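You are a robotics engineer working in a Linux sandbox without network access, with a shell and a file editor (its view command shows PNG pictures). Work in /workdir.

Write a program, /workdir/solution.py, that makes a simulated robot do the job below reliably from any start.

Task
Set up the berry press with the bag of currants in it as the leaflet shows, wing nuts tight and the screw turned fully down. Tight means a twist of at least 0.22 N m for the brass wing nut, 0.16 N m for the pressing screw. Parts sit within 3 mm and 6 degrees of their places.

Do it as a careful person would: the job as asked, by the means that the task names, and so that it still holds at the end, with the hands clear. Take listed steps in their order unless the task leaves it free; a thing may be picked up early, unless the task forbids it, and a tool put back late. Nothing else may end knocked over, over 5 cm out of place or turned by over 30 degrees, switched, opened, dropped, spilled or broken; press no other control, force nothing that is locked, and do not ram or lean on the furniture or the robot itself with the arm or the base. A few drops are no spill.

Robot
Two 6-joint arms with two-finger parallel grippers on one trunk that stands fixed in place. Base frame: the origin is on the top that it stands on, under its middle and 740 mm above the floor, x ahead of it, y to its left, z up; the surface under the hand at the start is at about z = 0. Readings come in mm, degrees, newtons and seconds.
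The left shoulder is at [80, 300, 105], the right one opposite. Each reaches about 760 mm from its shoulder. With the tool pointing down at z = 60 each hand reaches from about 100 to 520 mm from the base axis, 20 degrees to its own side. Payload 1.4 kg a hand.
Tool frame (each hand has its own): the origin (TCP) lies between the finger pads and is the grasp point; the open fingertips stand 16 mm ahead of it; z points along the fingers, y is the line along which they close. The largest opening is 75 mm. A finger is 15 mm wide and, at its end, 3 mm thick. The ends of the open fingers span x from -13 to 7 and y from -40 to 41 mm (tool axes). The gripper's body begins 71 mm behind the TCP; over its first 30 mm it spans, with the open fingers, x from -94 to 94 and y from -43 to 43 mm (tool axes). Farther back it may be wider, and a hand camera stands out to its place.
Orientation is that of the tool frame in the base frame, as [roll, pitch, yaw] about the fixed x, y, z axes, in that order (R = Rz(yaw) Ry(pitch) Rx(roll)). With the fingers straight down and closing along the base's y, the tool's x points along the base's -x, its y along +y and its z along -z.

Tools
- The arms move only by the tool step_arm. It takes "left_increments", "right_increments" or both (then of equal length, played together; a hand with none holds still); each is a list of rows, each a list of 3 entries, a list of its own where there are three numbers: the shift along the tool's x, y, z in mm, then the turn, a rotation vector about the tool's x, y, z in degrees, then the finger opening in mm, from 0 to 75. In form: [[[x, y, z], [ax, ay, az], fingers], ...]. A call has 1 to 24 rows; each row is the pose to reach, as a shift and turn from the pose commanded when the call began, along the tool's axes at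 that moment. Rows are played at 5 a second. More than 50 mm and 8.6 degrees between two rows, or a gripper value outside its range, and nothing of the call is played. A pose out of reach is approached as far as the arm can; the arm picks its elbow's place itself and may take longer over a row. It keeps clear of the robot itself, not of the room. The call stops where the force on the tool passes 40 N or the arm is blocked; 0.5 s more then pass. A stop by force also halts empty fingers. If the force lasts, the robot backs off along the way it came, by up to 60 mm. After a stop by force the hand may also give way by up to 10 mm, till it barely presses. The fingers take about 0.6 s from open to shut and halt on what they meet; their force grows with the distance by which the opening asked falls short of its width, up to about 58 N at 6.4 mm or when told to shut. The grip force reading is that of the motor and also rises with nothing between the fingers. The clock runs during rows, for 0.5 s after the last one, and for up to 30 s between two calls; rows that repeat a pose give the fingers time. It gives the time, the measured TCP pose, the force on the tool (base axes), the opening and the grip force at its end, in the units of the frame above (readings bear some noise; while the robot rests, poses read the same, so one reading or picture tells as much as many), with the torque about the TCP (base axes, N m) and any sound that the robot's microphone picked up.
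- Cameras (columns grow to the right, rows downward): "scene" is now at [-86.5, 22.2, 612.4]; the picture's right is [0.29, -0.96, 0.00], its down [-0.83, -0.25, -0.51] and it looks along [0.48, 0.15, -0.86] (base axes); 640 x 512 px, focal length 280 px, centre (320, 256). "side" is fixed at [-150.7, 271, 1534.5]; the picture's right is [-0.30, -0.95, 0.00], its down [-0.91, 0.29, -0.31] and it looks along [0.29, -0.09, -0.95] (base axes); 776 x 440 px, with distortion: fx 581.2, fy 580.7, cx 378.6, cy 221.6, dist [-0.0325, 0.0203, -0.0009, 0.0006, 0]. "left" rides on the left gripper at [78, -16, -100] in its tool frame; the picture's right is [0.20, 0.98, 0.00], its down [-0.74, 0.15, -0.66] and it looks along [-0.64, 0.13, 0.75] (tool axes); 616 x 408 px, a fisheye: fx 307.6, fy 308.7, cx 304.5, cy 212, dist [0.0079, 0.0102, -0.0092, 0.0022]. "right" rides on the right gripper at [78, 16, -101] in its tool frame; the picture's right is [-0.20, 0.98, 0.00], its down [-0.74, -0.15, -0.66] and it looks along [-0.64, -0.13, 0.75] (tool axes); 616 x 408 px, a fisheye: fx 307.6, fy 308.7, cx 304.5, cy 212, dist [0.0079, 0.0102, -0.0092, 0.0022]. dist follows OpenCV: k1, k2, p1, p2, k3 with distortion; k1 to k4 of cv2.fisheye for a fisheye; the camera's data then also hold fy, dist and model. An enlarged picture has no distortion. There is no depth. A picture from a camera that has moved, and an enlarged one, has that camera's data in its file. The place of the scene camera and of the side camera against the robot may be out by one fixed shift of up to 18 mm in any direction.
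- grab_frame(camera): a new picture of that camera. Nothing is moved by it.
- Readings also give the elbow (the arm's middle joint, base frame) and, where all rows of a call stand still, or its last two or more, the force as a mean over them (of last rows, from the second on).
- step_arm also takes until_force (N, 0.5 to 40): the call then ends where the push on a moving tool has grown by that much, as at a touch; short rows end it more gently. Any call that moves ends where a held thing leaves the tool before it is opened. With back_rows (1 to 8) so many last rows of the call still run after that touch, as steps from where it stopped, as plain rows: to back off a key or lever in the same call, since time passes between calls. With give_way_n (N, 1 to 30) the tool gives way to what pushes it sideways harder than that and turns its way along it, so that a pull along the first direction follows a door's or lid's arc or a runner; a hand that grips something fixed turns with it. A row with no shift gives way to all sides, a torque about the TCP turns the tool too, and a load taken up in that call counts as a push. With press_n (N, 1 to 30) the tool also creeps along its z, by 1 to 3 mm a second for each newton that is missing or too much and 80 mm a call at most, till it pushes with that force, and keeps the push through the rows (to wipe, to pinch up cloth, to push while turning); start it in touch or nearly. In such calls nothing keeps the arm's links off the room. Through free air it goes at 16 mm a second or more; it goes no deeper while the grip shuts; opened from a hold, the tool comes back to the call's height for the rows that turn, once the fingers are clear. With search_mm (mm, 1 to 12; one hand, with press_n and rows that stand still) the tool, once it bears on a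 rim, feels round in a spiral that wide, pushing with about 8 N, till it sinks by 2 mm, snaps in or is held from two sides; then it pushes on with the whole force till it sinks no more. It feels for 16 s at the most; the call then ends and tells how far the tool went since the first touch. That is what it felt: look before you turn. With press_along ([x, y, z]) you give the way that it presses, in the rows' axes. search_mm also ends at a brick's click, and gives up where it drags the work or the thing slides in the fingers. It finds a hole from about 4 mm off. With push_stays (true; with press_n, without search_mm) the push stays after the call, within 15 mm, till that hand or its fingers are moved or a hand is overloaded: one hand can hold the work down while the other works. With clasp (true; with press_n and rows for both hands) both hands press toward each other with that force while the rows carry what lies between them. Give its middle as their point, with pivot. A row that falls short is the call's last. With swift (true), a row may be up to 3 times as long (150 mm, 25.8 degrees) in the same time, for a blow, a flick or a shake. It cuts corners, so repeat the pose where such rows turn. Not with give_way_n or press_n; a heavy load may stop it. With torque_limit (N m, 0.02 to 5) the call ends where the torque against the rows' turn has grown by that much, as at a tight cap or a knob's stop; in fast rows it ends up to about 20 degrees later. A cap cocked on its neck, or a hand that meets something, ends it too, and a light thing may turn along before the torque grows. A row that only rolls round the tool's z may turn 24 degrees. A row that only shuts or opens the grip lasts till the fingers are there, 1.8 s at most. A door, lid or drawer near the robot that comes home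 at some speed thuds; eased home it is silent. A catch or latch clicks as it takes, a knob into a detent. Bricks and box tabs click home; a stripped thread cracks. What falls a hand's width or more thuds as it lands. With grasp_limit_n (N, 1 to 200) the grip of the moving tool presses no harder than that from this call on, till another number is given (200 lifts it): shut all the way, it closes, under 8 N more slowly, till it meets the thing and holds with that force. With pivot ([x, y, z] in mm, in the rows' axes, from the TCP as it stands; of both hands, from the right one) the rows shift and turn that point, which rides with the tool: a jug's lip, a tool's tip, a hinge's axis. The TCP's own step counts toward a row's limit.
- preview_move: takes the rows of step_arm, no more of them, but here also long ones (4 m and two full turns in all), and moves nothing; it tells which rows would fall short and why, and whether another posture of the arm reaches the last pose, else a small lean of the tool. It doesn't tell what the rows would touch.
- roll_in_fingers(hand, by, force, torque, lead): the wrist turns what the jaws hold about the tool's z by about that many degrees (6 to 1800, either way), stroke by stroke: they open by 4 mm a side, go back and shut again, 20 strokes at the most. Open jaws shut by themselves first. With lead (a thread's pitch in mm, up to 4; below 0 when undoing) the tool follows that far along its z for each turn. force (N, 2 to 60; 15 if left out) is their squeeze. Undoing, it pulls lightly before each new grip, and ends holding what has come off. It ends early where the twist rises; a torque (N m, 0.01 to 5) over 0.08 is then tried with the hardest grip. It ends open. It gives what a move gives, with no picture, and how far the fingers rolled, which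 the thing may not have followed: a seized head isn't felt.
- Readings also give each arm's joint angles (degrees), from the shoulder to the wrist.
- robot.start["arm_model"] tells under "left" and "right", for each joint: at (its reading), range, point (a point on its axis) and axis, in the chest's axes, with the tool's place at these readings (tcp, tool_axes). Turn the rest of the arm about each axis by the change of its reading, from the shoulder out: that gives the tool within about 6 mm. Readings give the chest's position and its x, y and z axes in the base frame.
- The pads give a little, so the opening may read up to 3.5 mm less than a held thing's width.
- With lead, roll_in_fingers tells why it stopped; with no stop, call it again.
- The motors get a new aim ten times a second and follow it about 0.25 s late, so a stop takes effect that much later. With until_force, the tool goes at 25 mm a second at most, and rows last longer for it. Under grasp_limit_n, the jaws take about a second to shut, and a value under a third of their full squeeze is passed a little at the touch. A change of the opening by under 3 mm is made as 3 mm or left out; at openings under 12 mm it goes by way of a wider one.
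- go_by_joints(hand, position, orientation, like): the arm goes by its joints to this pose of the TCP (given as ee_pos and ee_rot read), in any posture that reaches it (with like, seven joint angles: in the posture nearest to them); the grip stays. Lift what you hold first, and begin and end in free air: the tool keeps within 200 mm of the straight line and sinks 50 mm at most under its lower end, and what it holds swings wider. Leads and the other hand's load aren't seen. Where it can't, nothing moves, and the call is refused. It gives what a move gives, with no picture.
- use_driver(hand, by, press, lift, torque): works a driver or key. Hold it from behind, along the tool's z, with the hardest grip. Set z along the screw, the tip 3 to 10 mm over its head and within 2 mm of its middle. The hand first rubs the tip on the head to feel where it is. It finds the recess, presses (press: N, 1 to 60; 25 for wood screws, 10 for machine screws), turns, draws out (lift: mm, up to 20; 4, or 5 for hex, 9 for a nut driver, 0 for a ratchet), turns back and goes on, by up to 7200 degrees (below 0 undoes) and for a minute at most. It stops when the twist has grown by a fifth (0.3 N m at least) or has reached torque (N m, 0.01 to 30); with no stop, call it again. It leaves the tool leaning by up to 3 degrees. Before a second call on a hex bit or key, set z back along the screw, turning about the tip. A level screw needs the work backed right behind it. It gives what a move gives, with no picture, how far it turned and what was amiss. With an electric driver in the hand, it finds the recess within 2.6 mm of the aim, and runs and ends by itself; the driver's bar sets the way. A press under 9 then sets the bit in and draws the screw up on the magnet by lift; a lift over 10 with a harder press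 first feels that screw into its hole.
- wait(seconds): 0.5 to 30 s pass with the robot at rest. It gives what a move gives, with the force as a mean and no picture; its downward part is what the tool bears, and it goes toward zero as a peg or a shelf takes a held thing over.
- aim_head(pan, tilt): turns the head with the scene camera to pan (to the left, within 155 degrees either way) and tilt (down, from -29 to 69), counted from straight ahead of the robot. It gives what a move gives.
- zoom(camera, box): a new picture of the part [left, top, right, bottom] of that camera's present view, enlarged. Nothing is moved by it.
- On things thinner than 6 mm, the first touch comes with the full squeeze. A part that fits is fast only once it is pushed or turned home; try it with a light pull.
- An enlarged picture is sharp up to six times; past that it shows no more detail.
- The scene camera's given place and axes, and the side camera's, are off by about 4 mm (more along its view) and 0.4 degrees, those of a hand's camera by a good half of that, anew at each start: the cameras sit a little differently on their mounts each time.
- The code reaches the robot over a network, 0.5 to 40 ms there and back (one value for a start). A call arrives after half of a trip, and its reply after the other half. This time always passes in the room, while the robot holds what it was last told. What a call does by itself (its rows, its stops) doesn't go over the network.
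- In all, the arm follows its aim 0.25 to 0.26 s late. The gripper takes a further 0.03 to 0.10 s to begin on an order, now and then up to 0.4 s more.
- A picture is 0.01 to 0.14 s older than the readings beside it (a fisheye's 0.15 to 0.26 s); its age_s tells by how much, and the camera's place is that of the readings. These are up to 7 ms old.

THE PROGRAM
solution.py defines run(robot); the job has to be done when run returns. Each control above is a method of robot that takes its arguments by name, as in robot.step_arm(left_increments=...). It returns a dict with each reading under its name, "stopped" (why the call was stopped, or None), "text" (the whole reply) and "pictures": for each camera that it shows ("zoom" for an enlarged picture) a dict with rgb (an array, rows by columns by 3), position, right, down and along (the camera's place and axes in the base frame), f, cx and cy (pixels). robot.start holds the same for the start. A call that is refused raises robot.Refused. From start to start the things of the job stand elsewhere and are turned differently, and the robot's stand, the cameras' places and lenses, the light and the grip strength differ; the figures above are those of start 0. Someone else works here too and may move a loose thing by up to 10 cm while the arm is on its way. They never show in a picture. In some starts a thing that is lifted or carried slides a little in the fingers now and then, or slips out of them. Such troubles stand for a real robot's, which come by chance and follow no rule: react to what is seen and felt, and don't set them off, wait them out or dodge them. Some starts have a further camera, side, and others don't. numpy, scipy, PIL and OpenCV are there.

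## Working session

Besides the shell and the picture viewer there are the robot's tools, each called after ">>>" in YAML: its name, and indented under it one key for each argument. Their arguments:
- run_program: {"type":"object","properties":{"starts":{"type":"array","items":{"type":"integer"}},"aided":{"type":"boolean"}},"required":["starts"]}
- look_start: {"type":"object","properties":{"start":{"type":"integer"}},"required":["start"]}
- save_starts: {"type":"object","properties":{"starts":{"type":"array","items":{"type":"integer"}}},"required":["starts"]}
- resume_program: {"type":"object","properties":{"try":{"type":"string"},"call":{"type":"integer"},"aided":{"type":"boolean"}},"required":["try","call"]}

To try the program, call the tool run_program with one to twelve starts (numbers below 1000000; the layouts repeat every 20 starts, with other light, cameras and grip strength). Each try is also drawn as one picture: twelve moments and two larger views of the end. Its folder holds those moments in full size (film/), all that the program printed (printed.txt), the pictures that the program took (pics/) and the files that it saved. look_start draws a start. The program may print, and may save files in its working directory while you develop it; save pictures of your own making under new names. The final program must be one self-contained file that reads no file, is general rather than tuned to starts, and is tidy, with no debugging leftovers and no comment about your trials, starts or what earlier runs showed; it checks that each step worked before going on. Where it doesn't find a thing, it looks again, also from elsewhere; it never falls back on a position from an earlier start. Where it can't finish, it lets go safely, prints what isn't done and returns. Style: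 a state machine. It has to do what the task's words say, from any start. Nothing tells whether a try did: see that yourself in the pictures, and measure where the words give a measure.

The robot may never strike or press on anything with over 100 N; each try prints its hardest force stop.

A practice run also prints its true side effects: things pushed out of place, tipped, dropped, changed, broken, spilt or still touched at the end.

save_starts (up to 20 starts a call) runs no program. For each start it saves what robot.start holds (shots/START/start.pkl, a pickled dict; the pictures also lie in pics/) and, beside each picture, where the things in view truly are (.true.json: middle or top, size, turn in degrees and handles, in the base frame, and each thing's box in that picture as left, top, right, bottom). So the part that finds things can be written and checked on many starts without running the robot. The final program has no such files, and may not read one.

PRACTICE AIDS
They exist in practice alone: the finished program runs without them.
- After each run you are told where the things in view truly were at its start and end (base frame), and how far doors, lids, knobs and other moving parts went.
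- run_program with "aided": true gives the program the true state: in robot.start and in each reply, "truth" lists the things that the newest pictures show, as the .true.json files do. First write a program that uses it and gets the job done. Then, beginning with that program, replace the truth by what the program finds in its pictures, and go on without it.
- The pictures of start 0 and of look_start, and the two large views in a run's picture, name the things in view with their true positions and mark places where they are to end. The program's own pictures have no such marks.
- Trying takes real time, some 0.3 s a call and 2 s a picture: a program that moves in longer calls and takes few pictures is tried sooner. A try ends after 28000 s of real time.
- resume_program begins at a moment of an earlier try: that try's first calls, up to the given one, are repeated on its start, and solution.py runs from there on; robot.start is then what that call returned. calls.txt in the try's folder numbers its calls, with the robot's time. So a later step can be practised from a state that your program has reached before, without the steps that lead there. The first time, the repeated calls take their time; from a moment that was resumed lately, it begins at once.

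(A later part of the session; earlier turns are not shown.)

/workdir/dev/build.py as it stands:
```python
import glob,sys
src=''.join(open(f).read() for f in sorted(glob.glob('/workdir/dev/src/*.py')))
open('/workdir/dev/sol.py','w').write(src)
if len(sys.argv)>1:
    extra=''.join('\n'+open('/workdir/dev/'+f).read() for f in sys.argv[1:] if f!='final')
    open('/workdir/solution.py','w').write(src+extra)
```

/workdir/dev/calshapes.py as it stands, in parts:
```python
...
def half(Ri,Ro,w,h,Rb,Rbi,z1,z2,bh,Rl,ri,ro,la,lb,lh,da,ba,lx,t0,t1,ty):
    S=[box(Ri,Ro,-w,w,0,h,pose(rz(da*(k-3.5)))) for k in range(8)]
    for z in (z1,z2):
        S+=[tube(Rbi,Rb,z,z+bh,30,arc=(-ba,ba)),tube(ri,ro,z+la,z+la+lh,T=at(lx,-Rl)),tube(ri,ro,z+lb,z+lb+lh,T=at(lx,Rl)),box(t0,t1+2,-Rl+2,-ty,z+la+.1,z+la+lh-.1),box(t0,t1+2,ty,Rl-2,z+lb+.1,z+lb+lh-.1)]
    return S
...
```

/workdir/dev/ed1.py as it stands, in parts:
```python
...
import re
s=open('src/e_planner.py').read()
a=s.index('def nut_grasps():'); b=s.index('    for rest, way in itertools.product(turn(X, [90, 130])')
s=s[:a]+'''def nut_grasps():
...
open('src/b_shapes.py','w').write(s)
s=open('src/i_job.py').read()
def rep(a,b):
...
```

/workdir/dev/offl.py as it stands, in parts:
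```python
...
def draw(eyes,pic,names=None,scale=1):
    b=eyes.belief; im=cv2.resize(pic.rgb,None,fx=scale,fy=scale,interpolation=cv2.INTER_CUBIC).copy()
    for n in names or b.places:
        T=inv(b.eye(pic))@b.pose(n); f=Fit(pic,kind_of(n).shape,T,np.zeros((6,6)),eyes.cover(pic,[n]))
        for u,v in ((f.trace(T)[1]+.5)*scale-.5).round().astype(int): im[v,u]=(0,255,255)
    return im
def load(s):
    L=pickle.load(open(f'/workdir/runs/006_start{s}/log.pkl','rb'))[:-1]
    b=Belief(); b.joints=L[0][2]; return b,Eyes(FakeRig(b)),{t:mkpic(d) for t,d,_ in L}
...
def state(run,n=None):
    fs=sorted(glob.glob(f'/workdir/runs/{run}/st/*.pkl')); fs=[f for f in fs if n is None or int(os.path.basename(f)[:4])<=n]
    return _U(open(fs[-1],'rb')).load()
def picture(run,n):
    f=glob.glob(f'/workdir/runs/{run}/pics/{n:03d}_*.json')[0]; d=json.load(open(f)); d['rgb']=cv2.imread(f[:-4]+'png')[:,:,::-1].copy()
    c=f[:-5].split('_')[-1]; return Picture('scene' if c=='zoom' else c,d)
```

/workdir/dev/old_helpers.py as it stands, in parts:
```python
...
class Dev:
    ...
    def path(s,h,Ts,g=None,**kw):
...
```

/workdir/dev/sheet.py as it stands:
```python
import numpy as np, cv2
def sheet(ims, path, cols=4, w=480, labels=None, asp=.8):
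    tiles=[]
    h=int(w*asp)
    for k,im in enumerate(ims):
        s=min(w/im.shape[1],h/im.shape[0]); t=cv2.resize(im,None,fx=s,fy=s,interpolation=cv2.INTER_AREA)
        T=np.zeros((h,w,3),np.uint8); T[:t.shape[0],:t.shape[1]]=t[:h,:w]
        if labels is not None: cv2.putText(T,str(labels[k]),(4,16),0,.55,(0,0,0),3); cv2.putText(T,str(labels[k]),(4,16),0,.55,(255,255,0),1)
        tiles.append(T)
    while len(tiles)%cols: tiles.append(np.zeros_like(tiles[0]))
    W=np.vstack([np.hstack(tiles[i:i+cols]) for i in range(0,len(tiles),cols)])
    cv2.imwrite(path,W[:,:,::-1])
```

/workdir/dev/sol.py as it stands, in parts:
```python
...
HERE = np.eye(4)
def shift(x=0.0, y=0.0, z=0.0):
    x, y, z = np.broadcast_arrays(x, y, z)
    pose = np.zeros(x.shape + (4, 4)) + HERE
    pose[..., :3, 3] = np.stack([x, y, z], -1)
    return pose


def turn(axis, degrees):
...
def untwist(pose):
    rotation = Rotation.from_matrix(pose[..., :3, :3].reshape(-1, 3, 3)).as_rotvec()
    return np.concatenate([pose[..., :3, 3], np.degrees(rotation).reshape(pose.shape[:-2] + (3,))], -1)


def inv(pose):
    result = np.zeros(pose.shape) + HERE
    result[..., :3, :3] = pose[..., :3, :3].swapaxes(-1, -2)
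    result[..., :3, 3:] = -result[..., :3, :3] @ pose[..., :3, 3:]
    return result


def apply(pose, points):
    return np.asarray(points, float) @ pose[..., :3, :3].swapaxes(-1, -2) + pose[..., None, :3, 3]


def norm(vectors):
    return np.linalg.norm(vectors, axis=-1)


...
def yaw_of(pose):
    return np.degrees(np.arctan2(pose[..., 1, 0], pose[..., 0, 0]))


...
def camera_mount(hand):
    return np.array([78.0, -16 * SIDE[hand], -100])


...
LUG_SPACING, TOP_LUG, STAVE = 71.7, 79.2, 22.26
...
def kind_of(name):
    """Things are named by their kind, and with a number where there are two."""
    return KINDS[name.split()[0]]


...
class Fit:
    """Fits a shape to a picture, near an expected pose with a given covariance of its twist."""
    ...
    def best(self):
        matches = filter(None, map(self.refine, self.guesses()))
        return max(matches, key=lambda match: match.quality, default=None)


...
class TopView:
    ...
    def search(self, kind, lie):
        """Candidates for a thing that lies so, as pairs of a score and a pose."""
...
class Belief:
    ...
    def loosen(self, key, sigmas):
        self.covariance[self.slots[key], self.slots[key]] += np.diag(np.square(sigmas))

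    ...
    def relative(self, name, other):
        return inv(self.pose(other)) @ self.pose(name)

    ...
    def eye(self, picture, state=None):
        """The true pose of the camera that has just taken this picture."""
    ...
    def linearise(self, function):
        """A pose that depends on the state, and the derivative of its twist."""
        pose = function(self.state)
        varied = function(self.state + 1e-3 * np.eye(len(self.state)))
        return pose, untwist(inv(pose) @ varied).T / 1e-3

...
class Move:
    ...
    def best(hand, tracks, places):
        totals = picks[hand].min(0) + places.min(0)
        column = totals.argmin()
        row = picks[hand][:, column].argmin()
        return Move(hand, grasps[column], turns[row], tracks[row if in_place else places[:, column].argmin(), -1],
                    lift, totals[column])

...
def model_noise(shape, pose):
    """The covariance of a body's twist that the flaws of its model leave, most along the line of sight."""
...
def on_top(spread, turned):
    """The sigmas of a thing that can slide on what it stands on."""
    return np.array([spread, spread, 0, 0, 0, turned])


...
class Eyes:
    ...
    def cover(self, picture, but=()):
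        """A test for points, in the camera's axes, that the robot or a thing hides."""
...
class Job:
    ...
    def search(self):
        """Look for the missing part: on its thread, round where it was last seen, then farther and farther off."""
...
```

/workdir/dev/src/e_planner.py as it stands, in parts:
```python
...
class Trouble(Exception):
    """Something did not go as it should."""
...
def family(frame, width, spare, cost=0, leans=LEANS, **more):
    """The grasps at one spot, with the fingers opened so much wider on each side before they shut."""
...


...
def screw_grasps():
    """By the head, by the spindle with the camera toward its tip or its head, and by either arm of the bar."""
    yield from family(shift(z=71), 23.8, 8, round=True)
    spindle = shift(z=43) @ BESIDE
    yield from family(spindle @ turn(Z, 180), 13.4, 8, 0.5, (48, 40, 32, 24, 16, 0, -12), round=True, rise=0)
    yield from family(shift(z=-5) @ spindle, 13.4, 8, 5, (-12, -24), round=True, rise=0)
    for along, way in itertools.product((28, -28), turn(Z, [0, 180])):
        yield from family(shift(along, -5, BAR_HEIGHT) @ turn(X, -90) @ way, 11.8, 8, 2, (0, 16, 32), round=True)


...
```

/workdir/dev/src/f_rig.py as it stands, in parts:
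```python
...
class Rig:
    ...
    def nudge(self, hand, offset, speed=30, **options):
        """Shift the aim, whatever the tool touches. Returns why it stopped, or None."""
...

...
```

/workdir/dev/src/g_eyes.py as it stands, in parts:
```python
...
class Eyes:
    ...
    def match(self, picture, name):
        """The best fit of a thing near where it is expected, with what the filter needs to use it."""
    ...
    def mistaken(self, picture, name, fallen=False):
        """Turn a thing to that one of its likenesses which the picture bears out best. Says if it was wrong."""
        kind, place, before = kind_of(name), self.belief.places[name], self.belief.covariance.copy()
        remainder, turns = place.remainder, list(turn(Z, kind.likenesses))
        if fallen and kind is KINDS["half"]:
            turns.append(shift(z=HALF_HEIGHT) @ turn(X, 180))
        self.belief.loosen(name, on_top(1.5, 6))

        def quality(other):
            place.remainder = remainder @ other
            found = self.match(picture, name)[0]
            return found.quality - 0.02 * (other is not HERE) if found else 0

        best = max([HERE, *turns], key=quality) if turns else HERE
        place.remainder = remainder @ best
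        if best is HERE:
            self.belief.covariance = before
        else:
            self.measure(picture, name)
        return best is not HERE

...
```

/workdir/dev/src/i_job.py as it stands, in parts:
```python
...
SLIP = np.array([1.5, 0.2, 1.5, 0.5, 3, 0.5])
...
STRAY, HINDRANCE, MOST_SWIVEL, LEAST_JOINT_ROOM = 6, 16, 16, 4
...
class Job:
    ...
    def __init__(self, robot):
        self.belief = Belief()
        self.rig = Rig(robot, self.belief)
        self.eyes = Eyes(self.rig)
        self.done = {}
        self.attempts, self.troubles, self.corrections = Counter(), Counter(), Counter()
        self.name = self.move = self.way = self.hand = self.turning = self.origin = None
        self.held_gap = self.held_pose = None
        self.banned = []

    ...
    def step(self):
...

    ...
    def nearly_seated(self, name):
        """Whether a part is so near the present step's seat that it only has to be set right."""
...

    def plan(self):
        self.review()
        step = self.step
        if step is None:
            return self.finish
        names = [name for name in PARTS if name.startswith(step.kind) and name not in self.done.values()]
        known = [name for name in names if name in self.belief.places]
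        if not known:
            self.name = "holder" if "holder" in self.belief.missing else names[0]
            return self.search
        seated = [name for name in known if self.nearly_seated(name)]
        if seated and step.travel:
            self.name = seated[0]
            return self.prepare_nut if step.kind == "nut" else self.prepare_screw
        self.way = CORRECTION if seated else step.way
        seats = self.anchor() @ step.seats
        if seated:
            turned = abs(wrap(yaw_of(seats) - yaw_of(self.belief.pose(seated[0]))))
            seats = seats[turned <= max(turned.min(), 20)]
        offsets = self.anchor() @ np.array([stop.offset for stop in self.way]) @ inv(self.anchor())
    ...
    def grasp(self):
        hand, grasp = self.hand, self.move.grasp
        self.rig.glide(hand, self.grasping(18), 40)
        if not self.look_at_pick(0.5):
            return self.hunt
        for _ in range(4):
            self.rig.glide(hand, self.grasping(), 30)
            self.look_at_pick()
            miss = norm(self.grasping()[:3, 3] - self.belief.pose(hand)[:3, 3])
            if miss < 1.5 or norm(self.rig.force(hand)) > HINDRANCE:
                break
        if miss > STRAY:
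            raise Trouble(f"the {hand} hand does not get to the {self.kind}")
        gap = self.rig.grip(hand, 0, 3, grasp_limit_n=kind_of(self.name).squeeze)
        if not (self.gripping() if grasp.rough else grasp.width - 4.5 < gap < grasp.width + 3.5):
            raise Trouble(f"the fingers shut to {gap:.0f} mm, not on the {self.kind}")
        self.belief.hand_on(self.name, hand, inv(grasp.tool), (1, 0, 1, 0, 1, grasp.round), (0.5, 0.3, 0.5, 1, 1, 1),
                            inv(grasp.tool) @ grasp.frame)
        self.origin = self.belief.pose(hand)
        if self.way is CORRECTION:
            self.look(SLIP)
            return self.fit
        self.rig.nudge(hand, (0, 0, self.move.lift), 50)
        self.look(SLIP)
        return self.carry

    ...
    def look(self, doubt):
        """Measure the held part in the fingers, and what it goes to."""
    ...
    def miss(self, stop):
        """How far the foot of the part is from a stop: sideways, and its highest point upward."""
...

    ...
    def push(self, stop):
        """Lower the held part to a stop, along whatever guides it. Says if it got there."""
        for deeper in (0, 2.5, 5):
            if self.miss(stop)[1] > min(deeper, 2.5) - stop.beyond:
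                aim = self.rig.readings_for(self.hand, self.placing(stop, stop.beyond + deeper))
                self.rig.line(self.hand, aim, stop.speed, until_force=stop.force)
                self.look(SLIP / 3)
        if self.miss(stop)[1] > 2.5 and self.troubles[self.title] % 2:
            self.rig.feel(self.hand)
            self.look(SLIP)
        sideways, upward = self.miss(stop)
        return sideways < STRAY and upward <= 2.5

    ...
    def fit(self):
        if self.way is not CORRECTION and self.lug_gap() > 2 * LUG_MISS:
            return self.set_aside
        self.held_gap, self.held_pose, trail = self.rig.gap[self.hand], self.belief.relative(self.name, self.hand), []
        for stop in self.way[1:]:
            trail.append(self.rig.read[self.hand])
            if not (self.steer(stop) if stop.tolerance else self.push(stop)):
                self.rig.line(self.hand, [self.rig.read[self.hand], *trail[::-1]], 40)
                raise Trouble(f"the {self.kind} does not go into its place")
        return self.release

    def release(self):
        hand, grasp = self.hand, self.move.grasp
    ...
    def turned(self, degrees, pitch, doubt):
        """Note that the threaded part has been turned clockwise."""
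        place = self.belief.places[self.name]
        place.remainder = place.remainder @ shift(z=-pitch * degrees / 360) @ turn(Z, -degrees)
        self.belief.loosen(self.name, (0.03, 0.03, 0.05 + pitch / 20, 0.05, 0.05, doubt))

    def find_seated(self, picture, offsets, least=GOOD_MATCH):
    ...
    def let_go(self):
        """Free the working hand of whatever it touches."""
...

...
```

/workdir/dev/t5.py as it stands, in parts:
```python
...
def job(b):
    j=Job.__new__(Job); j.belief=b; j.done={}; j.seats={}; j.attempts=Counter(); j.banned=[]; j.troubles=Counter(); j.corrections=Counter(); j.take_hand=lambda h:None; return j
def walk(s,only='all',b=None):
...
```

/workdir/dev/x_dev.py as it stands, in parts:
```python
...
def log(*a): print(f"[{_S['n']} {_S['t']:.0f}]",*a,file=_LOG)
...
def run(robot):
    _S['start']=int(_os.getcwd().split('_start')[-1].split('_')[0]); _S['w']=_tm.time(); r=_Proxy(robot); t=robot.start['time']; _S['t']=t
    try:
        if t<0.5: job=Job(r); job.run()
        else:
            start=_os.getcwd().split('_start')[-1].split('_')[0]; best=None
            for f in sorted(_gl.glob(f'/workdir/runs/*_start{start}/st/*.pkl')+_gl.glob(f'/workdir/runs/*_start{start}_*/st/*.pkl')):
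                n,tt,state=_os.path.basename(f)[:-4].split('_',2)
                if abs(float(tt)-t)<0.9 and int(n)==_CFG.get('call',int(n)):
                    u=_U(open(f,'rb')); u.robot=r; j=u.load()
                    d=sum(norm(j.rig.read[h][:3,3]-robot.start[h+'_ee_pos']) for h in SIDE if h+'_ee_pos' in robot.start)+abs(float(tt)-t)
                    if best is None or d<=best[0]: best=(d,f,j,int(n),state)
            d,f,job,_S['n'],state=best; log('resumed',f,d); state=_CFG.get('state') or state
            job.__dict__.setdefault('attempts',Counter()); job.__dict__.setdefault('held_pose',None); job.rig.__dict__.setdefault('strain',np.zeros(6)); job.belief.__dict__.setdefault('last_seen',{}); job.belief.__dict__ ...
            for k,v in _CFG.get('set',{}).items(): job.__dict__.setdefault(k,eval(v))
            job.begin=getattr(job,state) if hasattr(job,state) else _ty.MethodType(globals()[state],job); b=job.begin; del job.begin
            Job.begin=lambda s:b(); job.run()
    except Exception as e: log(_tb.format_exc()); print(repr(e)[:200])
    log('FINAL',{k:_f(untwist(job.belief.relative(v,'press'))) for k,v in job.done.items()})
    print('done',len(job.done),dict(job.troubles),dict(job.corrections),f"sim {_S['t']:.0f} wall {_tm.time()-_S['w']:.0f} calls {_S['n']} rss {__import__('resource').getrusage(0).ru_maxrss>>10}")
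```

```bash
cd /workdir/dev; W=175 ./lg 073_start182 728 792 | grep -v "see . press\|see . half\|see . pin\|see . yoke" | cut -c1-150 | grep -v "^\[7[5-9][0-9] [0-9]*\] >" | head -60;  W=175 ./lg 073_start182 823 850 | grep -v "see . press\|see . half\|see . pin\|see . yoke" | cut -c1-150 | head -32
```

```text
[728 1032] >r 2r 10.9 -0.1 -0.1 | 0.2 1.0 -0.1 g0 @ 345.2 237.4 214.1 F 0.3 0.8 -0.8 M -0.06 0.05 0.02 gap 13.6 59.8 
[729 1032] see r screw OK q0.62 v0.34 inn -1.0 1.7 1.6 0.4 -0.4 1.0 | press -0.6 -2.9 172.7 -3.1 -0.1 -29.9
[729 1032] == fit | screw screw wall 1325
[730 1034] >r 5r 8.1 0.5 1.6 | 0.5 -2.5 1.0 g0 @ 346.8 236.6 204.5 F 0.3 1.4 -0.7 M -0.09 0.02 0.02 gap 13.6 60.0 
[731 1034] see r screw OK q0.67 v0.28 inn -0.2 -0.2 0.1 -0.7 -0.0 0.5 | press 1.3 -2.3 164.0 -1.0 -0.3 -30.3
[732 1036] >r 6r -1.7 1.5 -0.4 | 0.1 -0.8 0.5 g0 @ 345.2 237.4 207.0 F 0.3 1.0 0.0 M -0.10 0.04 0.04 gap 13.6 59.6 
[733 1036] see r screw OK q0.65 v0.35 inn -0.0 -0.0 -0.4 0.2 -0.0 0.4 | press 1.4 -1.4 166.7 0.2 -0.3 -30.6
[734 1038] >r 6r 0.4 1.9 -0.8 | 0.1 0.2 0.2 g0 @ 342.7 238.0 205.6 F 1.0 1.9 -1.0 M -0.09 0.01 0.02 gap 13.6 60.0 
[735 1038] see r screw OK q0.69 v0.32 inn 0.1 0.6 0.2 0.0 -0.2 0.4 | press -1.2 -1.1 164.8 -0.1 -0.3 -30.4
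[736 1039] >r 4r 11.0 -0.6 2.2 | 0.1 0.0 0.3 g0 until_force=14 @ 345.4 237.5 198.7 F 0.3 0.5 0.1 M -0.17 0.09 -0.03 gap 13.6 59.7 
[737 1039] see r screw OK q0.66 v0.24 inn -0.3 0.5 -0.1 1.1 -0.2 0.6 | press 0.3 -0.1 158.6 1.1 -0.4 -30.3
[738 1040] >r 2r 2.7 -2.1 0.8 | 0.1 0.7 0.0 g0 until_force=14 @ 347.1 237.7 198.4 F -4.3 -3.7 1.2 M -0.19 0.06 0.00 gap 13.6 59.5 
[739 1040] see r screw OK q0.69 v0.25 inn 0.2 0.4 -0.4 0.3 -0.2 0.2 | press 1.1 0.4 158.4 0.9 -0.3 -30.2
[740 1041] >r 2r 2.6 -1.1 0.8 | 0.1 -0.2 0.1 g0 until_force=14 @ 347.3 237.7 197.7 F -3.5 -3.9 3.9 M -0.23 0.12 -0.02 gap 13.6 59.7 
[741 1041] see r screw OK q0.75 v0.23 inn 0.1 -0.7 -0.1 -0.6 0.1 0.0 | press 1.0 0.7 158.2 1.1 -0.2 -30.1
[741 1041] == release | screw screw wall 1342
[742 1042] >r 3r -8.7 -0.2 -0.4 | -0.2 -1.3 0.0 g0 @ 347.7 237.6 199.5 F 0.0 1.7 0.9 M -0.18 0.12 0.02 gap 13.6 60.5 
[743 1043] >r 1r 0.0 -0.0 0.0 g29 @ 348.4 237.5 199.9 F -0.1 0.2 -0.7 M 0.05 -0.06 0.04 gap 29.7 0.1 
[744 1045] >r 5r -1.7 -1.6 -39.8 | -0.0 -0.3 0.1 g29 @ 330.1 206.8 213.1 F 2.1 3.5 0.9 M -0.07 -0.02 0.01 gap 29.7 0.1 
[744 1045] == check | screw screw wall 1346
[745 1045] see r screw NO q0.37 v0.78 inn -2.7 -11.3 -27.1 -0.5 1.3 3.6 | press 2.6 0.5 156.3 -0.0 -0.0 -30.2
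[745 1045] == hunt | screw screw wall 1347
[746 1051] >r 23r -76.2 13.3 -78.7 | 27.5 43.8 84.7 g29 @ 283.8 150.6 300.6 F -4.0 -5.8 -6.7 M 0.06 -0.02 0.00 gap 29.7 0.0 
[747 1052] >r 1r 0.0 0.0 0.0 g75 @ 283.8 150.5 301.0 F 0.1 -0.6 0.1 M -0.04 0.03 -0.02 gap 74.5 0.0 
[748 1052] see r screw OK q0.62 v0.86 inn 0.6 -1.4 1.0 4.4 -0.1 2.9 | press -0.3 -1.2 130.8 0.3 2.6 152.1
[748 1052] == audit | screw screw wall 1356
[749 1056] >r 3r -23.0 -41.7 40.7 | 3.2 9.8 -11.8 g75 @ 295.4 138.2 239.4 F -1.6 -1.6 -0.8 M -0.04 0.00 -0.06 gap 74.5 0.0 
[750 1056] == plan | screw screw wall 1360
[750 1056] == prepare_screw | screw screw wall 1360
[755 1075] see l screw OK q0.56 v0.62 inn 0.2 -0.8 -0.6 2.6 -0.1 0.1 | press -0.6 -1.7 130.6 0.8 2.8 151.8
[755 1075] tint screw 0.79
[757 1078] see l screw OK q0.62 v0.41 inn -0.8 -0.8 -2.7 0.9 -0.6 -0.6 | press -0.8 -1.8 129.5 1.1 3.1 151.7
[757 1078] == stir | screw screw wall 1374
[761 1081] see l screw OK q0.52 v0.70 inn 2.2 -2.3 -0.1 0.3 0.7 10.2 | press 0.2 -2.4 127.9 -1.8 2.3 39.7
[761 1081] == stir | screw screw wall 1380
[765 1084] see l screw OK q0.36 v0.80 inn 0.1 -0.8 -3.2 -0.4 0.3 -7.8 | press -0.1 -2.4 123.2 -3.1 -0.3 -86.4
[765 1084] == stir | screw screw wall 1388
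[769 1088] see l screw NO q0.34 v0.29 inn 2.1 -0.2 2.6 -0.4 1.2 -2.8 | press -0.2 -2.5 121.5 2.3 3.5 171.0
[769 1088] see l screw OK q0.43 v0.30 inn 4.2 0.6 3.8 -0.2 0.3 -4.1 | press 0.1 -0.4 123.5 -0.4 -0.2 166.1
[769 1088] tint screw 0.43
[769 1088] == stir | screw screw wall 1397
[773 1092] see l screw NO q0.39 v0.73 inn 2.3 0.1 6.0 1.4 -1.5 29.8 | press 0.1 -0.4 121.9 -0.1 -0.3 68.1
[773 1092] see l screw OK q0.36 v0.74 inn 1.5 0.9 3.8 -0.6 1.6 30.3 | press 0.5 -1.5 124.6 -1.3 1.1 98.0
[773 1092] tint screw 0.54
[773 1092] == stir | screw screw wall 1406
[777 1096] see l screw OK q0.36 v0.76 inn 1.3 0.6 -2.6 -0.3 1.4 -0.3 | press 0.6 -1.2 120.3 -1.3 0.2 -41.3
[777 1096] == stir | screw screw wall 1414
[781 1100] see l screw OK q0.37 v0.67 inn 0.7 0.1 0.1 0.2 -0.6 14.4 | press 0.5 -1.9 118.5 -1.6 -1.2 -131.2
[781 1100] == stir | screw screw wall 1422
[785 1103] see l screw OK q0.39 v0.57 inn -0.9 1.5 1.2 -0.5 -0.4 -2.0 | press 0.3 -2.3 117.3 -0.2 1.7 106.8
[785 1103] == stir | screw screw wall 1430
[786 1104] == tighten_screw | screw screw wall 1432
[788 1106] see l screw OK q0.40 v0.44 inn 0.7 -0.3 0.5 0.8 -0.1 -9.6 | press 0.1 -2.0 117.7 -0.1 1.6 97.8
[823 1149] >l 4r -12.9 0.5 -21.4 g0 @ 356.6 245.8 237.9 F -1.7 0.6 -5.3 M -0.01 -0.12 0.02 gap 23.1 59.6 
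[824 1149] see l screw OK q0.62 v0.69 inn 0.4 -0.1 -0.2 -0.4 -0.4 0.2 | press -1.2 -1.1 147.4 1.7 8.7 -30.3
[824 1149] == carry | screw screw wall 1491
[825 1152] >l 12r -6.2 -0.9 -33.5 | -9.2 -8.8 -12.4 g0 @ 338.1 251.4 268.2 F -1.3 0.1 -0.5 M 0.02 0.05 0.02 gap 23.1 59.8 
[826 1152] see l screw OK q0.72 v0.79 inn 2.1 -0.5 1.9 -0.3 -3.8 -1.3 | press -5.6 -2.6 178.7 -1.0 -1.9 -16.4
[826 1152] == fit | screw screw wall 1495
[827 1154] >l 5r 2.6 1.5 13.9 | -1.3 2.3 -0.4 g0 @ 346.1 250.4 254.2 F 2.1 -0.1 1.4 M -0.01 0.09 -0.08 gap 23.1 60.0 
[828 1154] see l screw OK q0.69 v0.81 inn 0.3 0.2 0.4 0.0 0.1 -0.1 | press -0.4 -1.3 164.4 -0.2 0.4 -15.5
[829 1155] >l 4r 6.9 -0.3 8.4 | -0.3 -0.4 -0.0 g0 until_force=14 @ 347.1 250.2 245.2 F 3.7 0.5 2.1 M -0.16 0.37 -0.08 gap 23.1 60.0 
[830 1155] see l screw OK q0.63 v0.73 inn -0.6 -0.4 -0.4 -0.5 0.2 0.3 | press 1.2 -1.7 155.2 -0.6 0.0 -14.8
[830 1155] == release | screw screw wall 1501
[831 1156] >l 2r -2.2 -0.1 -0.4 | 0.1 -0.1 -0.4 g0 @ 347.4 250.5 245.4 F -1.8 0.1 -6.0 M 0.00 -0.02 0.00 gap 23.1 60.1 
[832 1157] >l 1r 0.0 0.0 0.0 g40 @ 351.1 249.7 248.9 F -0.5 0.1 -2.2 M 0.03 0.03 -0.04 gap 39.9 0.1 
[833 1158] >l 5r -18.4 2.0 -38.2 | -0.3 -1.1 -0.1 g40 @ 343.2 250.5 291.3 F 2.3 -1.4 3.5 M 0.03 0.01 0.07 gap 39.9 0.1 
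[833 1158] == check | screw screw wall 1504
[834 1158] see l screw OK q0.80 v0.87 inn -5.0 -0.6 -2.1 -1.5 -0.4 0.6 | press 3.3 -2.8 153.7 -1.4 -0.5 -14.1
[834 1158] == plan | screw screw wall 1505
[834 1158] == prepare_screw | screw screw wall 1505
[835 1162] >l 1r 0.0 0.0 0.0 g0 grasp_limit_n=10 @ 343.1 250.2 291.3 F 0.3 0.3 -0.4 M 0.00 -0.03 -0.03 gap 0.0 40.1 
[836 1163] >l 2r 22.2 -34.2 8.4 | -1.0 6.6 -3.0 g0 @ 324.8 220.2 269.5 F 0.6 -0.8 1.7 M -0.02 -0.01 -0.05 gap 0.0 40.2 
[837 1163] see l screw OK q0.70 v0.72 inn -0.0 -0.7 1.4 -0.7 -0.5 30.9 | press -0.1 0.3 155.1 0.3 -1.1 166.5
[838 1165] >l 5r 20.4 2.9 23.6 | -0.0 0.3 -0.2 g0 @ 319.8 224.3 237.7 F 1.6 -1.6 3.9 M 0.00 0.09 -0.01 gap 0.0 40.2 
[839 1165] see l screw OK q0.62 v0.56 inn 0.8 0.1 0.3 0.3 -0.2 0.4 | press -0.2 0.3 155.3 0.4 -1.0 166.6
[839 1165] == stir | screw screw wall 1511
[840 1166] >l 3r 12.5 40.2 -5.6 | -0.1 -0.0 0.2 g0 @ 315.4 263.6 238.3 F 0.6 -2.4 1.0 M -0.03 -0.03 0.08 gap 0.0 41.3 
[841 1167] >l 3r -21.0 29.8 15.1 | -0.1 0.2 0.2 g0 @ 341.5 290.6 235.1 F -3.1 -1.6 -4.0 M 0.02 -0.03 -0.02 gap 0.0 40.1 
[842 1168] >l 3r -32.7 -8.6 21.6 | 0.0 -0.2 -0.0 g0 @ 376.6 278.6 233.7 F -4.0 1.5 -2.4 M -0.02 0.07 -0.04 gap 0.0 40.0 
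[843 1168] see l screw OK q0.64 v0.79 inn 1.4 -1.2 -0.3 -0.3 -0.9 0.5 | press 0.6 0.3 153.1 0.8 -0.4 28.0
[843 1168] == stir | screw screw wall 1516
[844 1169] >l 3r -13.9 -29.9 8.6 | 0.1 -0.4 -0.1 g0 @ 389.3 248.6 233.6 F -2.4 2.9 -2.9 M 0.00 0.04 -0.08 gap 0.0 40.1 
[845 1170] >l 3r 15.4 -35.7 -10.5 | 0.2 -0.1 -0.1 g0 @ 369.5 217.1 235.3 F 3.1 0.5 3.8 M 0.06 0.09 -0.03 gap 0.0 40.7 
[846 1172] >l 3r 34.1 -1.5 -21.3 | 0.0 0.1 -0.0 g0 @ 334.2 218.3 235.6 F 3.6 -0.2 3.6 M 0.04 0.05 -0.02 gap 0.0 41.0 
```

```bash
cd /workdir/dev; cat > t87.py <<'E'
import glob,re,sys,numpy as np
for kind in('screw','nut'):
  rows=[]
  for f in sorted(glob.glob('/workdir/runs/0[4-9]*/log.txt')):
    L=open(f).read().split('\n'); last=None; g=''; F=''
    for i,l in enumerate(L):
        m=re.search(r'see . (%s(?: \d)?) (OK|NO) q([\d.]+) v([\d.]+).*\| press (\S+) (\S+) (\S+)'%kind,l)
        if m: last=m
        if '== approach' in l: g=re.sub(r'.*(left|right) lean (\S+) w(\S+).*final (\w).*',r'\2/\3/\4',l)
        if '> step_arm' in l: F=re.search(r' F (\S+ \S+ \S+)',l)[1]
        if re.search(r'== release \| .*%s'%kind,l) and g.endswith('T') and last:
            aft=next((m for x in L[i:i+25] if (m:=re.search(r'see . (%s) (OK) q([\d.]+) v([\d.]+).*\| press (\S+) (\S+) (\S+)'%last[1],x))),None)
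            rows.append((f.split('/')[3],g,float(last[7]),float(aft[7]) if aft else np.nan,F))
  z=np.array([r[2:4] for r in rows]); print(kind,len(z),np.nanpercentile(z[:,0],[0,5,25,50,75,95,100]).round(1),np.nanpercentile(z[:,1],[0,5,25,50,75,95,100]).round(1))
  top=157 if kind=='screw' else 171
  for r in rows:
    if r[2]>top or not r[3]>top-7.5 or kind=='screw' and r[1][0]=='-' and r[0]>'07': print('  ',r)
E
python3 t87.py; grep -n "def feel" -A14 src/f_rig.py
```

```text
screw 81 [154.3 154.6 154.9 155.1 155.9 158.7 177.4] [130.8 153.5 154.3 154.6 154.8 156.2 175.5]
   ('040_start74', '24/13.4/T', 177.4, 174.3, '-1.3 0.4 2.5')
   ('041_start77', '16/13.4/T', 157.2, 154.7, '-0.4 -0.9 0.3')
   ('047_start96', '16/13.4/T', 157.3, 154.8, '0.1 -0.7 0.8')
   ('050_start102', '32/13.4/T', 175.0, 174.4, '-0.5 -0.3 -1.6')
   ('052_start108', '40/13.4/T', 157.2, 154.8, '-0.8 1.2 2.8')
   ('054_start113', '24/13.4/T', 156.8, nan, '-2.1 3.7 0.7')
   ('056_start122', '32/13.4/T', 175.3, 175.5, '0.0 0.0 -0.2')
   ('072_start168', '-12/13.4/T', 156.2, 156.2, '-5.2 1.5 3.2')
   ('073_start182', '-12/13.4/T', 158.2, 130.8, '-3.5 -3.9 3.9')
   ('073_start186', '-12/13.4/T', 158.7, 156.7, '-2.8 -4.1 3.5')
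   ('073_start187', '-12/13.4/T', 155.7, 155.4, '-4.9 -0.8 2.3')
   ('073_start188', '-12/13.4/T', 158.7, 155.6, '-4.1 1.2 3.1')
nut 160 [167.4 168.1 169.2 169.7 170.2 170.8 180.7] [166.8 167.7 168.3 168.7 169.1 169.6 170. ]
   ('040_start78', '16/39.46709007300815/T', 171.2, 168.3, '-0.7 0.2 1.4')
   ('052_start106', '40/21/T', 171.1, 168.9, '-3.1 -3.2 -1.8')
   ('052_start107', '24/21/T', 171.6, 168.4, '1.3 1.1 1.2')
   ('053_start111', '24/21/T', 180.7, nan, '-0.4 0.2 1.4')
   ('068_start158', '32/43/T', 171.1, 168.3, '0.6 0.6 -0.2')
   ('069_start162', '40/21/T', 171.6, 169.2, '4.1 4.5 1.4')
121:    def feel(self, hand):
122-        """Bear down on the rim that the load stands on, and feel round for the hole."""
123-        self.relax(hand)
124-        self.play(hand, [self.aim[hand]] * 4, press_n=6, search_mm=3, press_along=(-self.aim[hand][2, :3]).tolist())
125-        self.aim[hand] = self.read[hand]
126-
127-    def relax(self, hand):
128-        """Stop pushing: take the aim back to where the tool is, so that it does not spring away when it lets go."""
129-        self.aim[hand], self.strain = self.aim[hand] @ twist(self.strain), np.zeros(6)
130-        if norm(untwist(inv(self.aim[hand]) @ self.read[hand])) > 1.6:
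131-            self.line(hand, self.read[hand], 30)
132-
133-    def grip(self, hand, gap, rows=1, **options):
134-        self.asked_gap[hand] = gap
135-        self.play(hand, [self.aim[hand]] * rows, **options)
```

```bash
cd /workdir/dev; export OMP_NUM_THREADS=1; sed -n 60,120p src/f_rig.py; ls ../runs/073_start188/st | grep -E "^026|^027"; ls ../runs/073_start188/pics | grep png | sed -n 118,140p | tr '\n' ' '; grep -n "likenesses" src/b_shapes.py; sed -n 258,268p ../runs/073_start188/calls.txt | cut -c1-100
```

```text
            rows = np.r_[0, np.cumsum(sizes + 1e-9)]
            shares = np.interp(np.linspace(0, rows[-1], int(1.05 * rows[-1]) + 2)[1:], rows, np.linspace(0, 1, 60))
            poses += list(links(shoulder(hand), start + shares[:, None] * (end - start))[-1])
        stopped = self.play(hand, poses + poses[-1:])
        if stopped:
            raise Trouble(f"the {hand} arm was stopped: {stopped}")
        self.settle(hand)

    def go(self, hand, joints, above_all=False):
        """Move to these joint readings by a way that is clear for the arm and for what it holds."""
        held = self.belief.held_by(hand)
        load = apply(self.belief.relative(held, hand), kind_of(held).shape.cloud(7)) if held else None
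        gap = self.gap[hand] if held else self.asked_gap[hand]
        route = joint_room(joints) > 0 and Room(self.belief, hand, above_all=above_all).route(joints, gap, load)
        if not route:
            raise Trouble(f"there is no clear way for the {hand} arm")
        out, across, back = route
        strides = [13] * len(out) + [30 if held else ROW_SHIFT] * len(across) + [13] * len(back)
        self.travel(hand, out + across + back, strides)

    def parked(self, hand):
        return norm(self.belief.joints[hand] - park_joints(hand)) < 10

    def park(self, hand):
        if not self.parked(hand):
            self.go(hand, park_joints(hand), True)

    def readings_for(self, hand, tools):
        return links(shoulder(hand), self.belief.joints_for(hand, tools))[-1]

    def offset(self, hand):
        """Where the tool truly is, less where it is read to be."""
        return self.belief.pose(hand)[:3, 3] - self.read[hand][:3, 3]

    def settle(self, hand, trust=0.45, rubbing=False):
        """In free air, where the tool rests shows where its command aims, but for the scatter of friction.

        While the load rubs on something, what is made good in this way strains the arm, and is noted.
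        """
        error = untwist(inv(self.aim[hand]) @ self.read[hand])
        error *= np.interp(norm(error[:3]), (1, 4), (trust, 0.85))
        self.aim[hand], self.strain = self.aim[hand] @ twist(error), (self.strain - error) * rubbing

    def line(self, hand, ends, speed, **options):
        """Move the aim in straight lines to one pose or several. Returns why it stopped, or None."""
        return self.play(hand, np.reshape(ends, (-1, 4, 4)).repeat(2, 0), (speed / ROWS_PER_SECOND, 5), **options)

    def glide(self, hand, tool, speed=60, hop=0, rubbing=False):
        """Bring the tool to a pose close by, where nothing bars the way.

        Coming down on it from a hop leaves the joints' friction as it is on the further way down.
        """
        stopped = self.line(hand, self.readings_for(hand, shift(z=[hop, 0] if hop else [0]) @ tool), speed)
        if stopped:
            raise Trouble(f"the {hand} arm was stopped: {stopped}")
        self.settle(hand, 0.85 if hop else 0.55, rubbing)

    def nudge(self, hand, offset, speed=30, **options):
        """Shift the aim, whatever the tool touches. Returns why it stopped, or None."""
        return self.line(hand, shift(*offset) @ self.aim[hand], speed, **options)

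0263_301.20_plan.pkl
0265_303.90_recover.pkl
0269_311.60_plan.pkl
0271_317.70_recover.pkl
0274_325.30_hunt.pkl
0277_330.60_audit.pkl
0279_332.10_plan.pkl
266_left.png 268_left.png 270_left.png 272_left.png 274_left.png 276_left.png 278_left.png 280_left.png 283_left.png 285_left.png 289_left.png 292_left.png 294_left.png 299_zoom.png 301_left.png 308_left.png 310_left.png 312_left.png 314_left.png 316_left.png 318_left.png 320_left.png 322_left.png 185:    Its likenesses are the turns about its axis in which it can be mistaken for itself.
194:    likenesses: tuple = ()
222:    "press": Kind(Shape(press_solids()), "green", 360, likenesses=(180,)),
223:    "grid": Kind(Shape(grid_solids()), None, 180, likenesses=(30, 60, 90, 120, 150), most_tilt=90),
225:                 likenesses=tuple(STAVE * k for k in (-3, -2, -1, 1, 2, 3))),
233:    "holder": Kind(Shape(holder_solids()), None, 360, likenesses=(180,)),
258 295.8 s step_arm
259 297.3 s step_arm
260 297.3 s grab_frame
261 300.0 s step_arm
262 301.2 s step_arm
263 301.2 s grab_frame
264 303.9 s step_arm
265 303.9 s grab_frame
266 305.7 s step_arm
267 307.0 s step_arm
268 311.6 s step_arm
```

```bash
cd /workdir/dev; export OMP_NUM_THREADS=1; cat > t88.py <<'E'
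from offl import *
import copy
j=state('073_start188',265); b=j.belief; e=j.eyes; n='half 2'
import glob
fs=sorted(glob.glob('/workdir/runs/073_start188/pics/*left.json')); 
for f in fs:
    k=int(os.path.basename(f).split('_')[0])
    d=json.load(open(f))
    if norm(np.array(d['position'])-j.rig.read['left'][:3,3])<135 and 255<k<330: print(k,d['position'],norm(np.array(d['position'])-apply(j.rig.read['left'],[camera_mount('left')])[0]))
E
python3 t88.py
```

```text
294 [225.9, 210.1, 233.0] 1.1609310034374676
301 [220.3, 262.8, 230.5] 52.28419024436002
312 [221.6, 253.0, 248.9] 45.547406944271245
314 [223.9, 250.9, 228.1] 40.296877637899584
316 [224.7, 250.1, 208.9] 45.642537828726965
318 [225.7, 249.0, 209.0] 44.6262773661084
320 [226.0, 249.0, 208.9] 44.675951364486984
322 [226.0, 249.0, 209.9] 44.16279922792888
324 [226.3, 249.2, 210.3] 44.135402679645885
327 [226.5, 248.8, 211.2] 43.34645585792706
```

```bash
cd /workdir/dev; export OMP_NUM_THREADS=1; cat > t88.py <<'E'
from offl import *
j=state('073_start188',265); b=j.belief; e=j.eyes; n='half 2'
p=picture('073_start188',294); pl=b.places[n]
print(untwist(b.relative(n,'press')))
base=pl.remainder@turn(Z,-2*STAVE)
for label,extra in (('loose',on_top(1.5,6)),('tight',on_top(.5,1.5))):
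  before=b.covariance.copy(); b.loosen(n,extra)
  for k in range(-3,4):
    pl.remainder=base@turn(Z,STAVE*k)
    pose,slopes=b.linearise(lambda st: inv(b.eye(p,st))@b.pose(n,st))
    f=Fit(p,kind_of(n).shape,pose,slopes@b.covariance@slopes.T+model_noise(kind_of(n).shape,pose),e.cover(p,[n])).best()
    print(label,k,round(float(yaw_of(b.relative(n,'press'))),1),f and (round(f.quality,2),round(f.in_view,2),untwist(inv(pose)@f.pose).round(1)))
  b.covariance=before
pl.remainder=base
cv2.imwrite('m.png',draw(e,p,[n],1.4)[:,:,::-1])
E
python3 t88.py
```

```text
[  0.63   0.72  35.99  -0.14  -0.11 136.82]
loose -3 25.5 (np.float32(0.6), 0.78, array([ 1.4,  0. , -0.1, -0. , -0.3, -2.2]))
loose -2 47.8 (np.float32(0.61), 0.76, array([ 1.4, -0.5, -0.3, -0.4, -0.5, -2.3]))
loose -1 70.0 (np.float32(0.57), 0.75, array([ 0.4, -0.8, -0.1, -0.4, -0.1, -1.7]))
loose 0 92.3 (np.float32(0.59), 0.69, array([-0.8,  0.7,  1. ,  0.1,  0.1, -1.1]))
loose 1 114.6 (np.float32(0.61), 0.62, array([ 0.2,  0.2,  0. ,  0. , -0.1, -0.1]))
loose 2 136.8 (np.float32(0.65), 0.49, array([ 0.2,  0.1,  0.3, -0.1, -0.1,  0. ]))
loose 3 159.1 (np.float32(0.6), 0.48, array([-0.1,  0.2,  0.8, -0.1,  0.1,  0.3]))
tight -3 25.5 (np.float32(0.6), 0.78, array([ 1.2, -0.2, -0.1, -0.1, -0.3, -2. ]))
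tight -2 47.8 (np.float32(0.6), 0.76, array([ 1.5, -0.5, -0.3, -0.5, -0.5, -2.3]))
tight -1 70.0 (np.float32(0.57), 0.76, array([ 0.1, -0.6,  0.1, -0.4,  0. , -1.5]))
tight 0 92.3 (np.float32(0.6), 0.69, array([-0.8,  0.8,  1. ,  0.1,  0.1, -1.1]))
tight 1 114.6 (np.float32(0.61), 0.62, array([ 0.3,  0.1,  0. ,  0. , -0.2, -0.2]))
tight 2 136.8 (np.float32(0.65), 0.49, array([ 0.2,  0.1,  0.3, -0.1, -0.2, -0. ]))
tight 3 159.1 (np.float32(0.61), 0.47, array([ 0. ,  0.3,  0.9, -0.1,  0.1,  0.2]))
```

```bash
cd /workdir/dev; export OMP_NUM_THREADS=1; python3 - <<'E'
def sub(p,old,new):
    s=open(p).read(); assert s.count(old)==1,(p,old,s.count(old)); open(p,'w').write(s.replace(old,new))
g='src/g_eyes.py'
sub(g,'''        """Turn a thing to that one of its likenesses which the picture bears out best. Says if it was wrong."""
''','''        """Turn a thing to that one of its likenesses which the picture bears out best. Says if it was wrong.

        Where both halves stand on the press, the staves of one carry on those of the other, and more proof is needed.
        """
''')
sub(g,'''        self.belief.loosen(name, on_top(1.5, 6))

        def quality(other):
            place.remainder = remainder @ other
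            found = self.match(picture, name)[0]
            return found.quality - 0.02 * (other is not HERE) if found else 0
''','''        basket = [half for half, at in self.belief.places.items() if half.startswith("half") and at.parent == "press"]
        handicap = 0.14 if name in basket and len(basket) == 2 else 0.02
        self.belief.loosen(name, on_top(1.5, 6))

        def quality(other):
            place.remainder = remainder @ other
            found = self.match(picture, name)[0]
            return found.quality - handicap * (other is not HERE) if found else 0
''')
sub('src/e_planner.py',"yield from family(shift(z=-5) @ spindle, 13.4, 8, 5, (-12, -24), round=True, rise=0)","yield from family(shift(z=-5) @ spindle, 13.4, 8, 12, (-12, -24), round=True, rise=0)")
j='src/i_job.py'
sub(j,"        self.attempts, self.troubles, self.corrections = Counter(), Counter(), Counter()\n","        self.attempts, self.troubles, self.corrections, self.wound = Counter(), Counter(), Counter(), Counter()\n")
sub(j,'''    def plan(self):
''','''    def fell_through(self, name):
        """Whether a threaded part lies much lower than it has been wound: then its thread has not taken."""
        depth = self.step.seat[2, 3] - self.belief.relative(name, "press")[2, 3]
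        return self.step.travel > 0 and depth > self.wound[self.title] + self.step.travel / 2 + 1.5

    def plan(self):
''')
sub(j,'''        seated = [name for name in known if self.nearly_seated(name)]
''','''        known = list(filter(self.nearly_seated, known)) or known
        seated = [name for name in known if self.nearly_seated(name) and not self.fell_through(name)]
''')
sub(j,'''        self.rig.nudge(hand, (0, 0, self.move.lift), 50)
        self.look(SLIP)
''','''        pull = {"until_force": HINDRANCE} if self.step.travel and self.nearly_seated(self.name) else {}
        if self.rig.nudge(hand, (0, 0, self.move.lift), 50, **pull) and pull:
            self.wound[self.title] = self.step.travel
            self.let_go()
            return self.hunt
        self.look(SLIP)
''')
sub(j,'''        if self.miss(stop)[1] > 2.5 and self.troubles[self.title] % 2:
''','''        if self.miss(stop)[1] > 2.5 - stop.beyond / 2 and (stop.beyond or self.troubles[self.title] % 2):
''')
sub(j,'''                raise Trouble(f"the {self.kind} does not go into its place")
        return self.release
''','''                raise Trouble(f"the {self.kind} does not go into its place")
        self.wound[self.title] = 0
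        return self.release
''')
sub(j,'''        place.remainder = place.remainder @ shift(z=-pitch * degrees / 360) @ turn(Z, -degrees)
''','''        place.remainder = place.remainder @ shift(z=-pitch * degrees / 360) @ turn(Z, -degrees)
        self.wound[self.title] += pitch * degrees / 360
''')
sub('x_dev.py',"job.__dict__.setdefault('attempts',Counter());","job.__dict__.setdefault('attempts',Counter()); job.__dict__.setdefault('wound',Counter());")
sub('t5.py',"j.attempts=Counter();","j.attempts=Counter(); j.wound=Counter();")
E
python3 build.py x_dev.py; sed -n 1,58p src/f_rig.py; grep -n "def forget" -A14 src/d_belief.py;  python3 t5.py screw 2 6 7 8 12; ls ../runs/073_start182/st | grep -E "^07[2-5]"
```

```text
# ---------------------------------------------------------------------------------- the robot

ROW_SHIFT, ROW_TURN, ROWS_PER_CALL, ROWS_PER_SECOND = 48, 8.3, 24, 5


class Rig:
    """The robot's controls. It keeps each tool's commanded pose, its aim, and gives the readings to the belief."""

    def __init__(self, robot, belief):
        self.robot, self.belief = robot, belief
        self.reply, self.read, self.gap = None, {}, {}
        self.asked_gap = dict.fromkeys(SIDE, WIDE_OPEN)
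        self.take(robot.start)
        self.aim, self.strain = dict(self.read), np.zeros(6)
        self.view = Picture("scene", robot.start["pictures"]["scene"])

    def take(self, reply):
        self.reply = reply
        for hand in SIDE:
            pose = shift(*reply[hand + "_ee_pos"])
            pose[:3, :3] = Rotation.from_euler("xyz", reply[hand + "_ee_rot"], degrees=True).as_matrix()
            self.read[hand], self.gap[hand] = pose, reply[hand + "_finger_gap"]
            joints = solve(shoulder(hand), pose)
            if np.isfinite(joints).all():
                self.belief.moved(hand, joints)
        return reply

    def force(self, hand):
        return np.array(self.reply[hand + "_ft_force"])

    def play(self, hand, ends, limits=(ROW_SHIFT, ROW_TURN), **options):
        """Command tool poses, given as the readings would give them. Returns why it stopped, or None."""
        if not np.isfinite(ends).all():
            raise Trouble("a pose is out of reach")
        poses = [self.aim[hand]]
        for end in ends:
            step = untwist(inv(poses[-1]) @ end)
            count = int((norm(step.reshape(2, 3)) / limits).max()) + 1
            poses += list(poses[-1] @ twist(np.linspace(0, 1, count + 1)[1:, None] * step))
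        for first in range(1, len(poses), ROWS_PER_CALL):
            some = np.array(poses[first:first + ROWS_PER_CALL])
            steps = untwist(inv(self.aim[hand]) @ some).tolist()
            rows = [[step[:3], step[3:], float(self.asked_gap[hand])] for step in steps]
            self.take(self.robot.step_arm(**{hand + "_increments": rows}, **options))
            lost = self.reply["stopped"] or "out of reach" in self.reply["text"]
            self.aim[hand], self.strain = (self.read[hand], np.zeros(6)) if lost else (some[-1], self.strain)
            if self.reply["stopped"]:
                return self.reply["stopped"]
        return None

    def travel(self, hand, waypoints, strides):
        """Move through free air along straight lines in joint space, by so many mm a row."""
        self.aim[hand], poses = self.read[hand], []
        for (start, end), stride in zip(itertools.pairwise([self.belief.joints[hand], *waypoints]), strides):
            fine = links(shoulder(hand), np.linspace(start, end, 60))[-1]
            moves = untwist(inv(fine[:-1]) @ fine[1:])
102:    def forget(self, name):
103-        """Drop a thing and what stands in it, noting where it was."""
104-        gone = {other: self.middle(other) for other, place in self.places.items() if name in (other, place.parent)}
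105-        self.last_seen.update(gone)
106-        for other in gone:
107-            del self.places[other]
108-
109-    def held_by(self, hand):
110-        return next((name for name, place in self.places.items() if place.parent == hand), None)
111-
112-    def eye(self, picture, state=None):
113-        """The true pose of the camera that has just taken this picture."""
114-        camera = picture.camera
115-        if camera == "scene":
116-            error = shift(*np.moveaxis(self.value("head shift", state), -1, 0))
2 sc:r0w13z43(9.5)>l32w13z43(6.1)/l0 3
6 sc:r0w12z77(9.1)>l48w13z43(5.1)/l0 1
7 sc:r32w13z43(6.5)/r0 1
8 sc:l40w13z43(8.9)/l0 1
12 sc:r48w13z43(6.3)/l0 1
0726_1025.70_carry.pkl
0729_1032.20_fit.pkl
0741_1041.20_release.pkl
0744_1044.90_check.pkl
0745_1044.90_hunt.pkl
0748_1052.10_audit.pkl
0750_1056.50_plan.pkl
0757_1077.50_stir.pkl
```

```bash
cd /workdir/dev; sed -i 's/50, \*\*pull) and pull:/50, **pull) and pull and self.gripping():/' src/i_job.py; ./cf call=750; python3 build.py x_dev.py
```

```text
(no output)
```

>>> resume_program:
  try: "073_start182"
  call: 750

```text
start 182: the program ran to its end; ended at 1162 s after 95 calls; force stops 0; side effects: none; picture: runs/074_start182/film.png
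truly, at the start (base frame, mm): wooden drain grid middle [334.0, 645.0, 8.0], turned 158.0 degrees; stave basket half middle [243.0, 478.0, 45.0], turned 40.0 degrees; stave basket half middle [166.0, 630.0, 45.0], turned 80.0 degrees; brass-headed pin middle [240.0, -79.0, 47.0], turned -97.0 degrees; brass-headed pin middle [233.0, -134.0, 47.0], turned -97.0 degrees; tied bag of currants middle [518.0, 316.0, 37.0], turned -81.0 degrees; green pressing disc middle [288.0, 42.0, 14.0], turned -19.0 degrees; green yoke middle [418.0, -200.0, 9.0], turned -99.0 degrees; brass wing nut middle [558.0, 195.0, 11.0], turned 147.0 degrees; brass wing nut middle [554.0, -49.0, 11.0], turned -153.0 degrees; pressing screw middle [238.0, -254.0, 10.0], turned 8.0 degrees; pin holder middle [275.0, -111.0, 20.0], turned -97.0 degrees; berry press leaflet middle [716.0, 249.0, 133.0], turned -90.0 degrees
truly, at the end (base frame, mm): wooden drain grid middle [350.0, 250.0, 38.0], turned 89.0 degrees; stave basket half middle [350.0, 276.0, 81.0], turned -90.0 degrees; stave basket half middle [351.0, 224.0, 81.0], turned 90.0 degrees; brass-headed pin middle [279.0, 250.0, 94.0], turned -42.0 degrees; brass-headed pin middle [423.0, 250.0, 94.0], turned -29.0 degrees; green pressing disc middle [350.0, 250.0, 112.0], turned 24.0 degrees; green yoke middle [350.0, 249.0, 153.0], turned -90.0 degrees; brass wing nut middle [350.0, 350.0, 169.0], turned 160.0 degrees; brass wing nut middle [350.0, 150.0, 169.0], turned -130.0 degrees; pressing screw middle [350.0, 249.0, 170.0], turned 166.0 degrees
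The press is set up.
done 11 {} {'right half': 1, 'left half': 1, 'back pin': 1} sim 1162 wall 146 calls 845 rss 145
```

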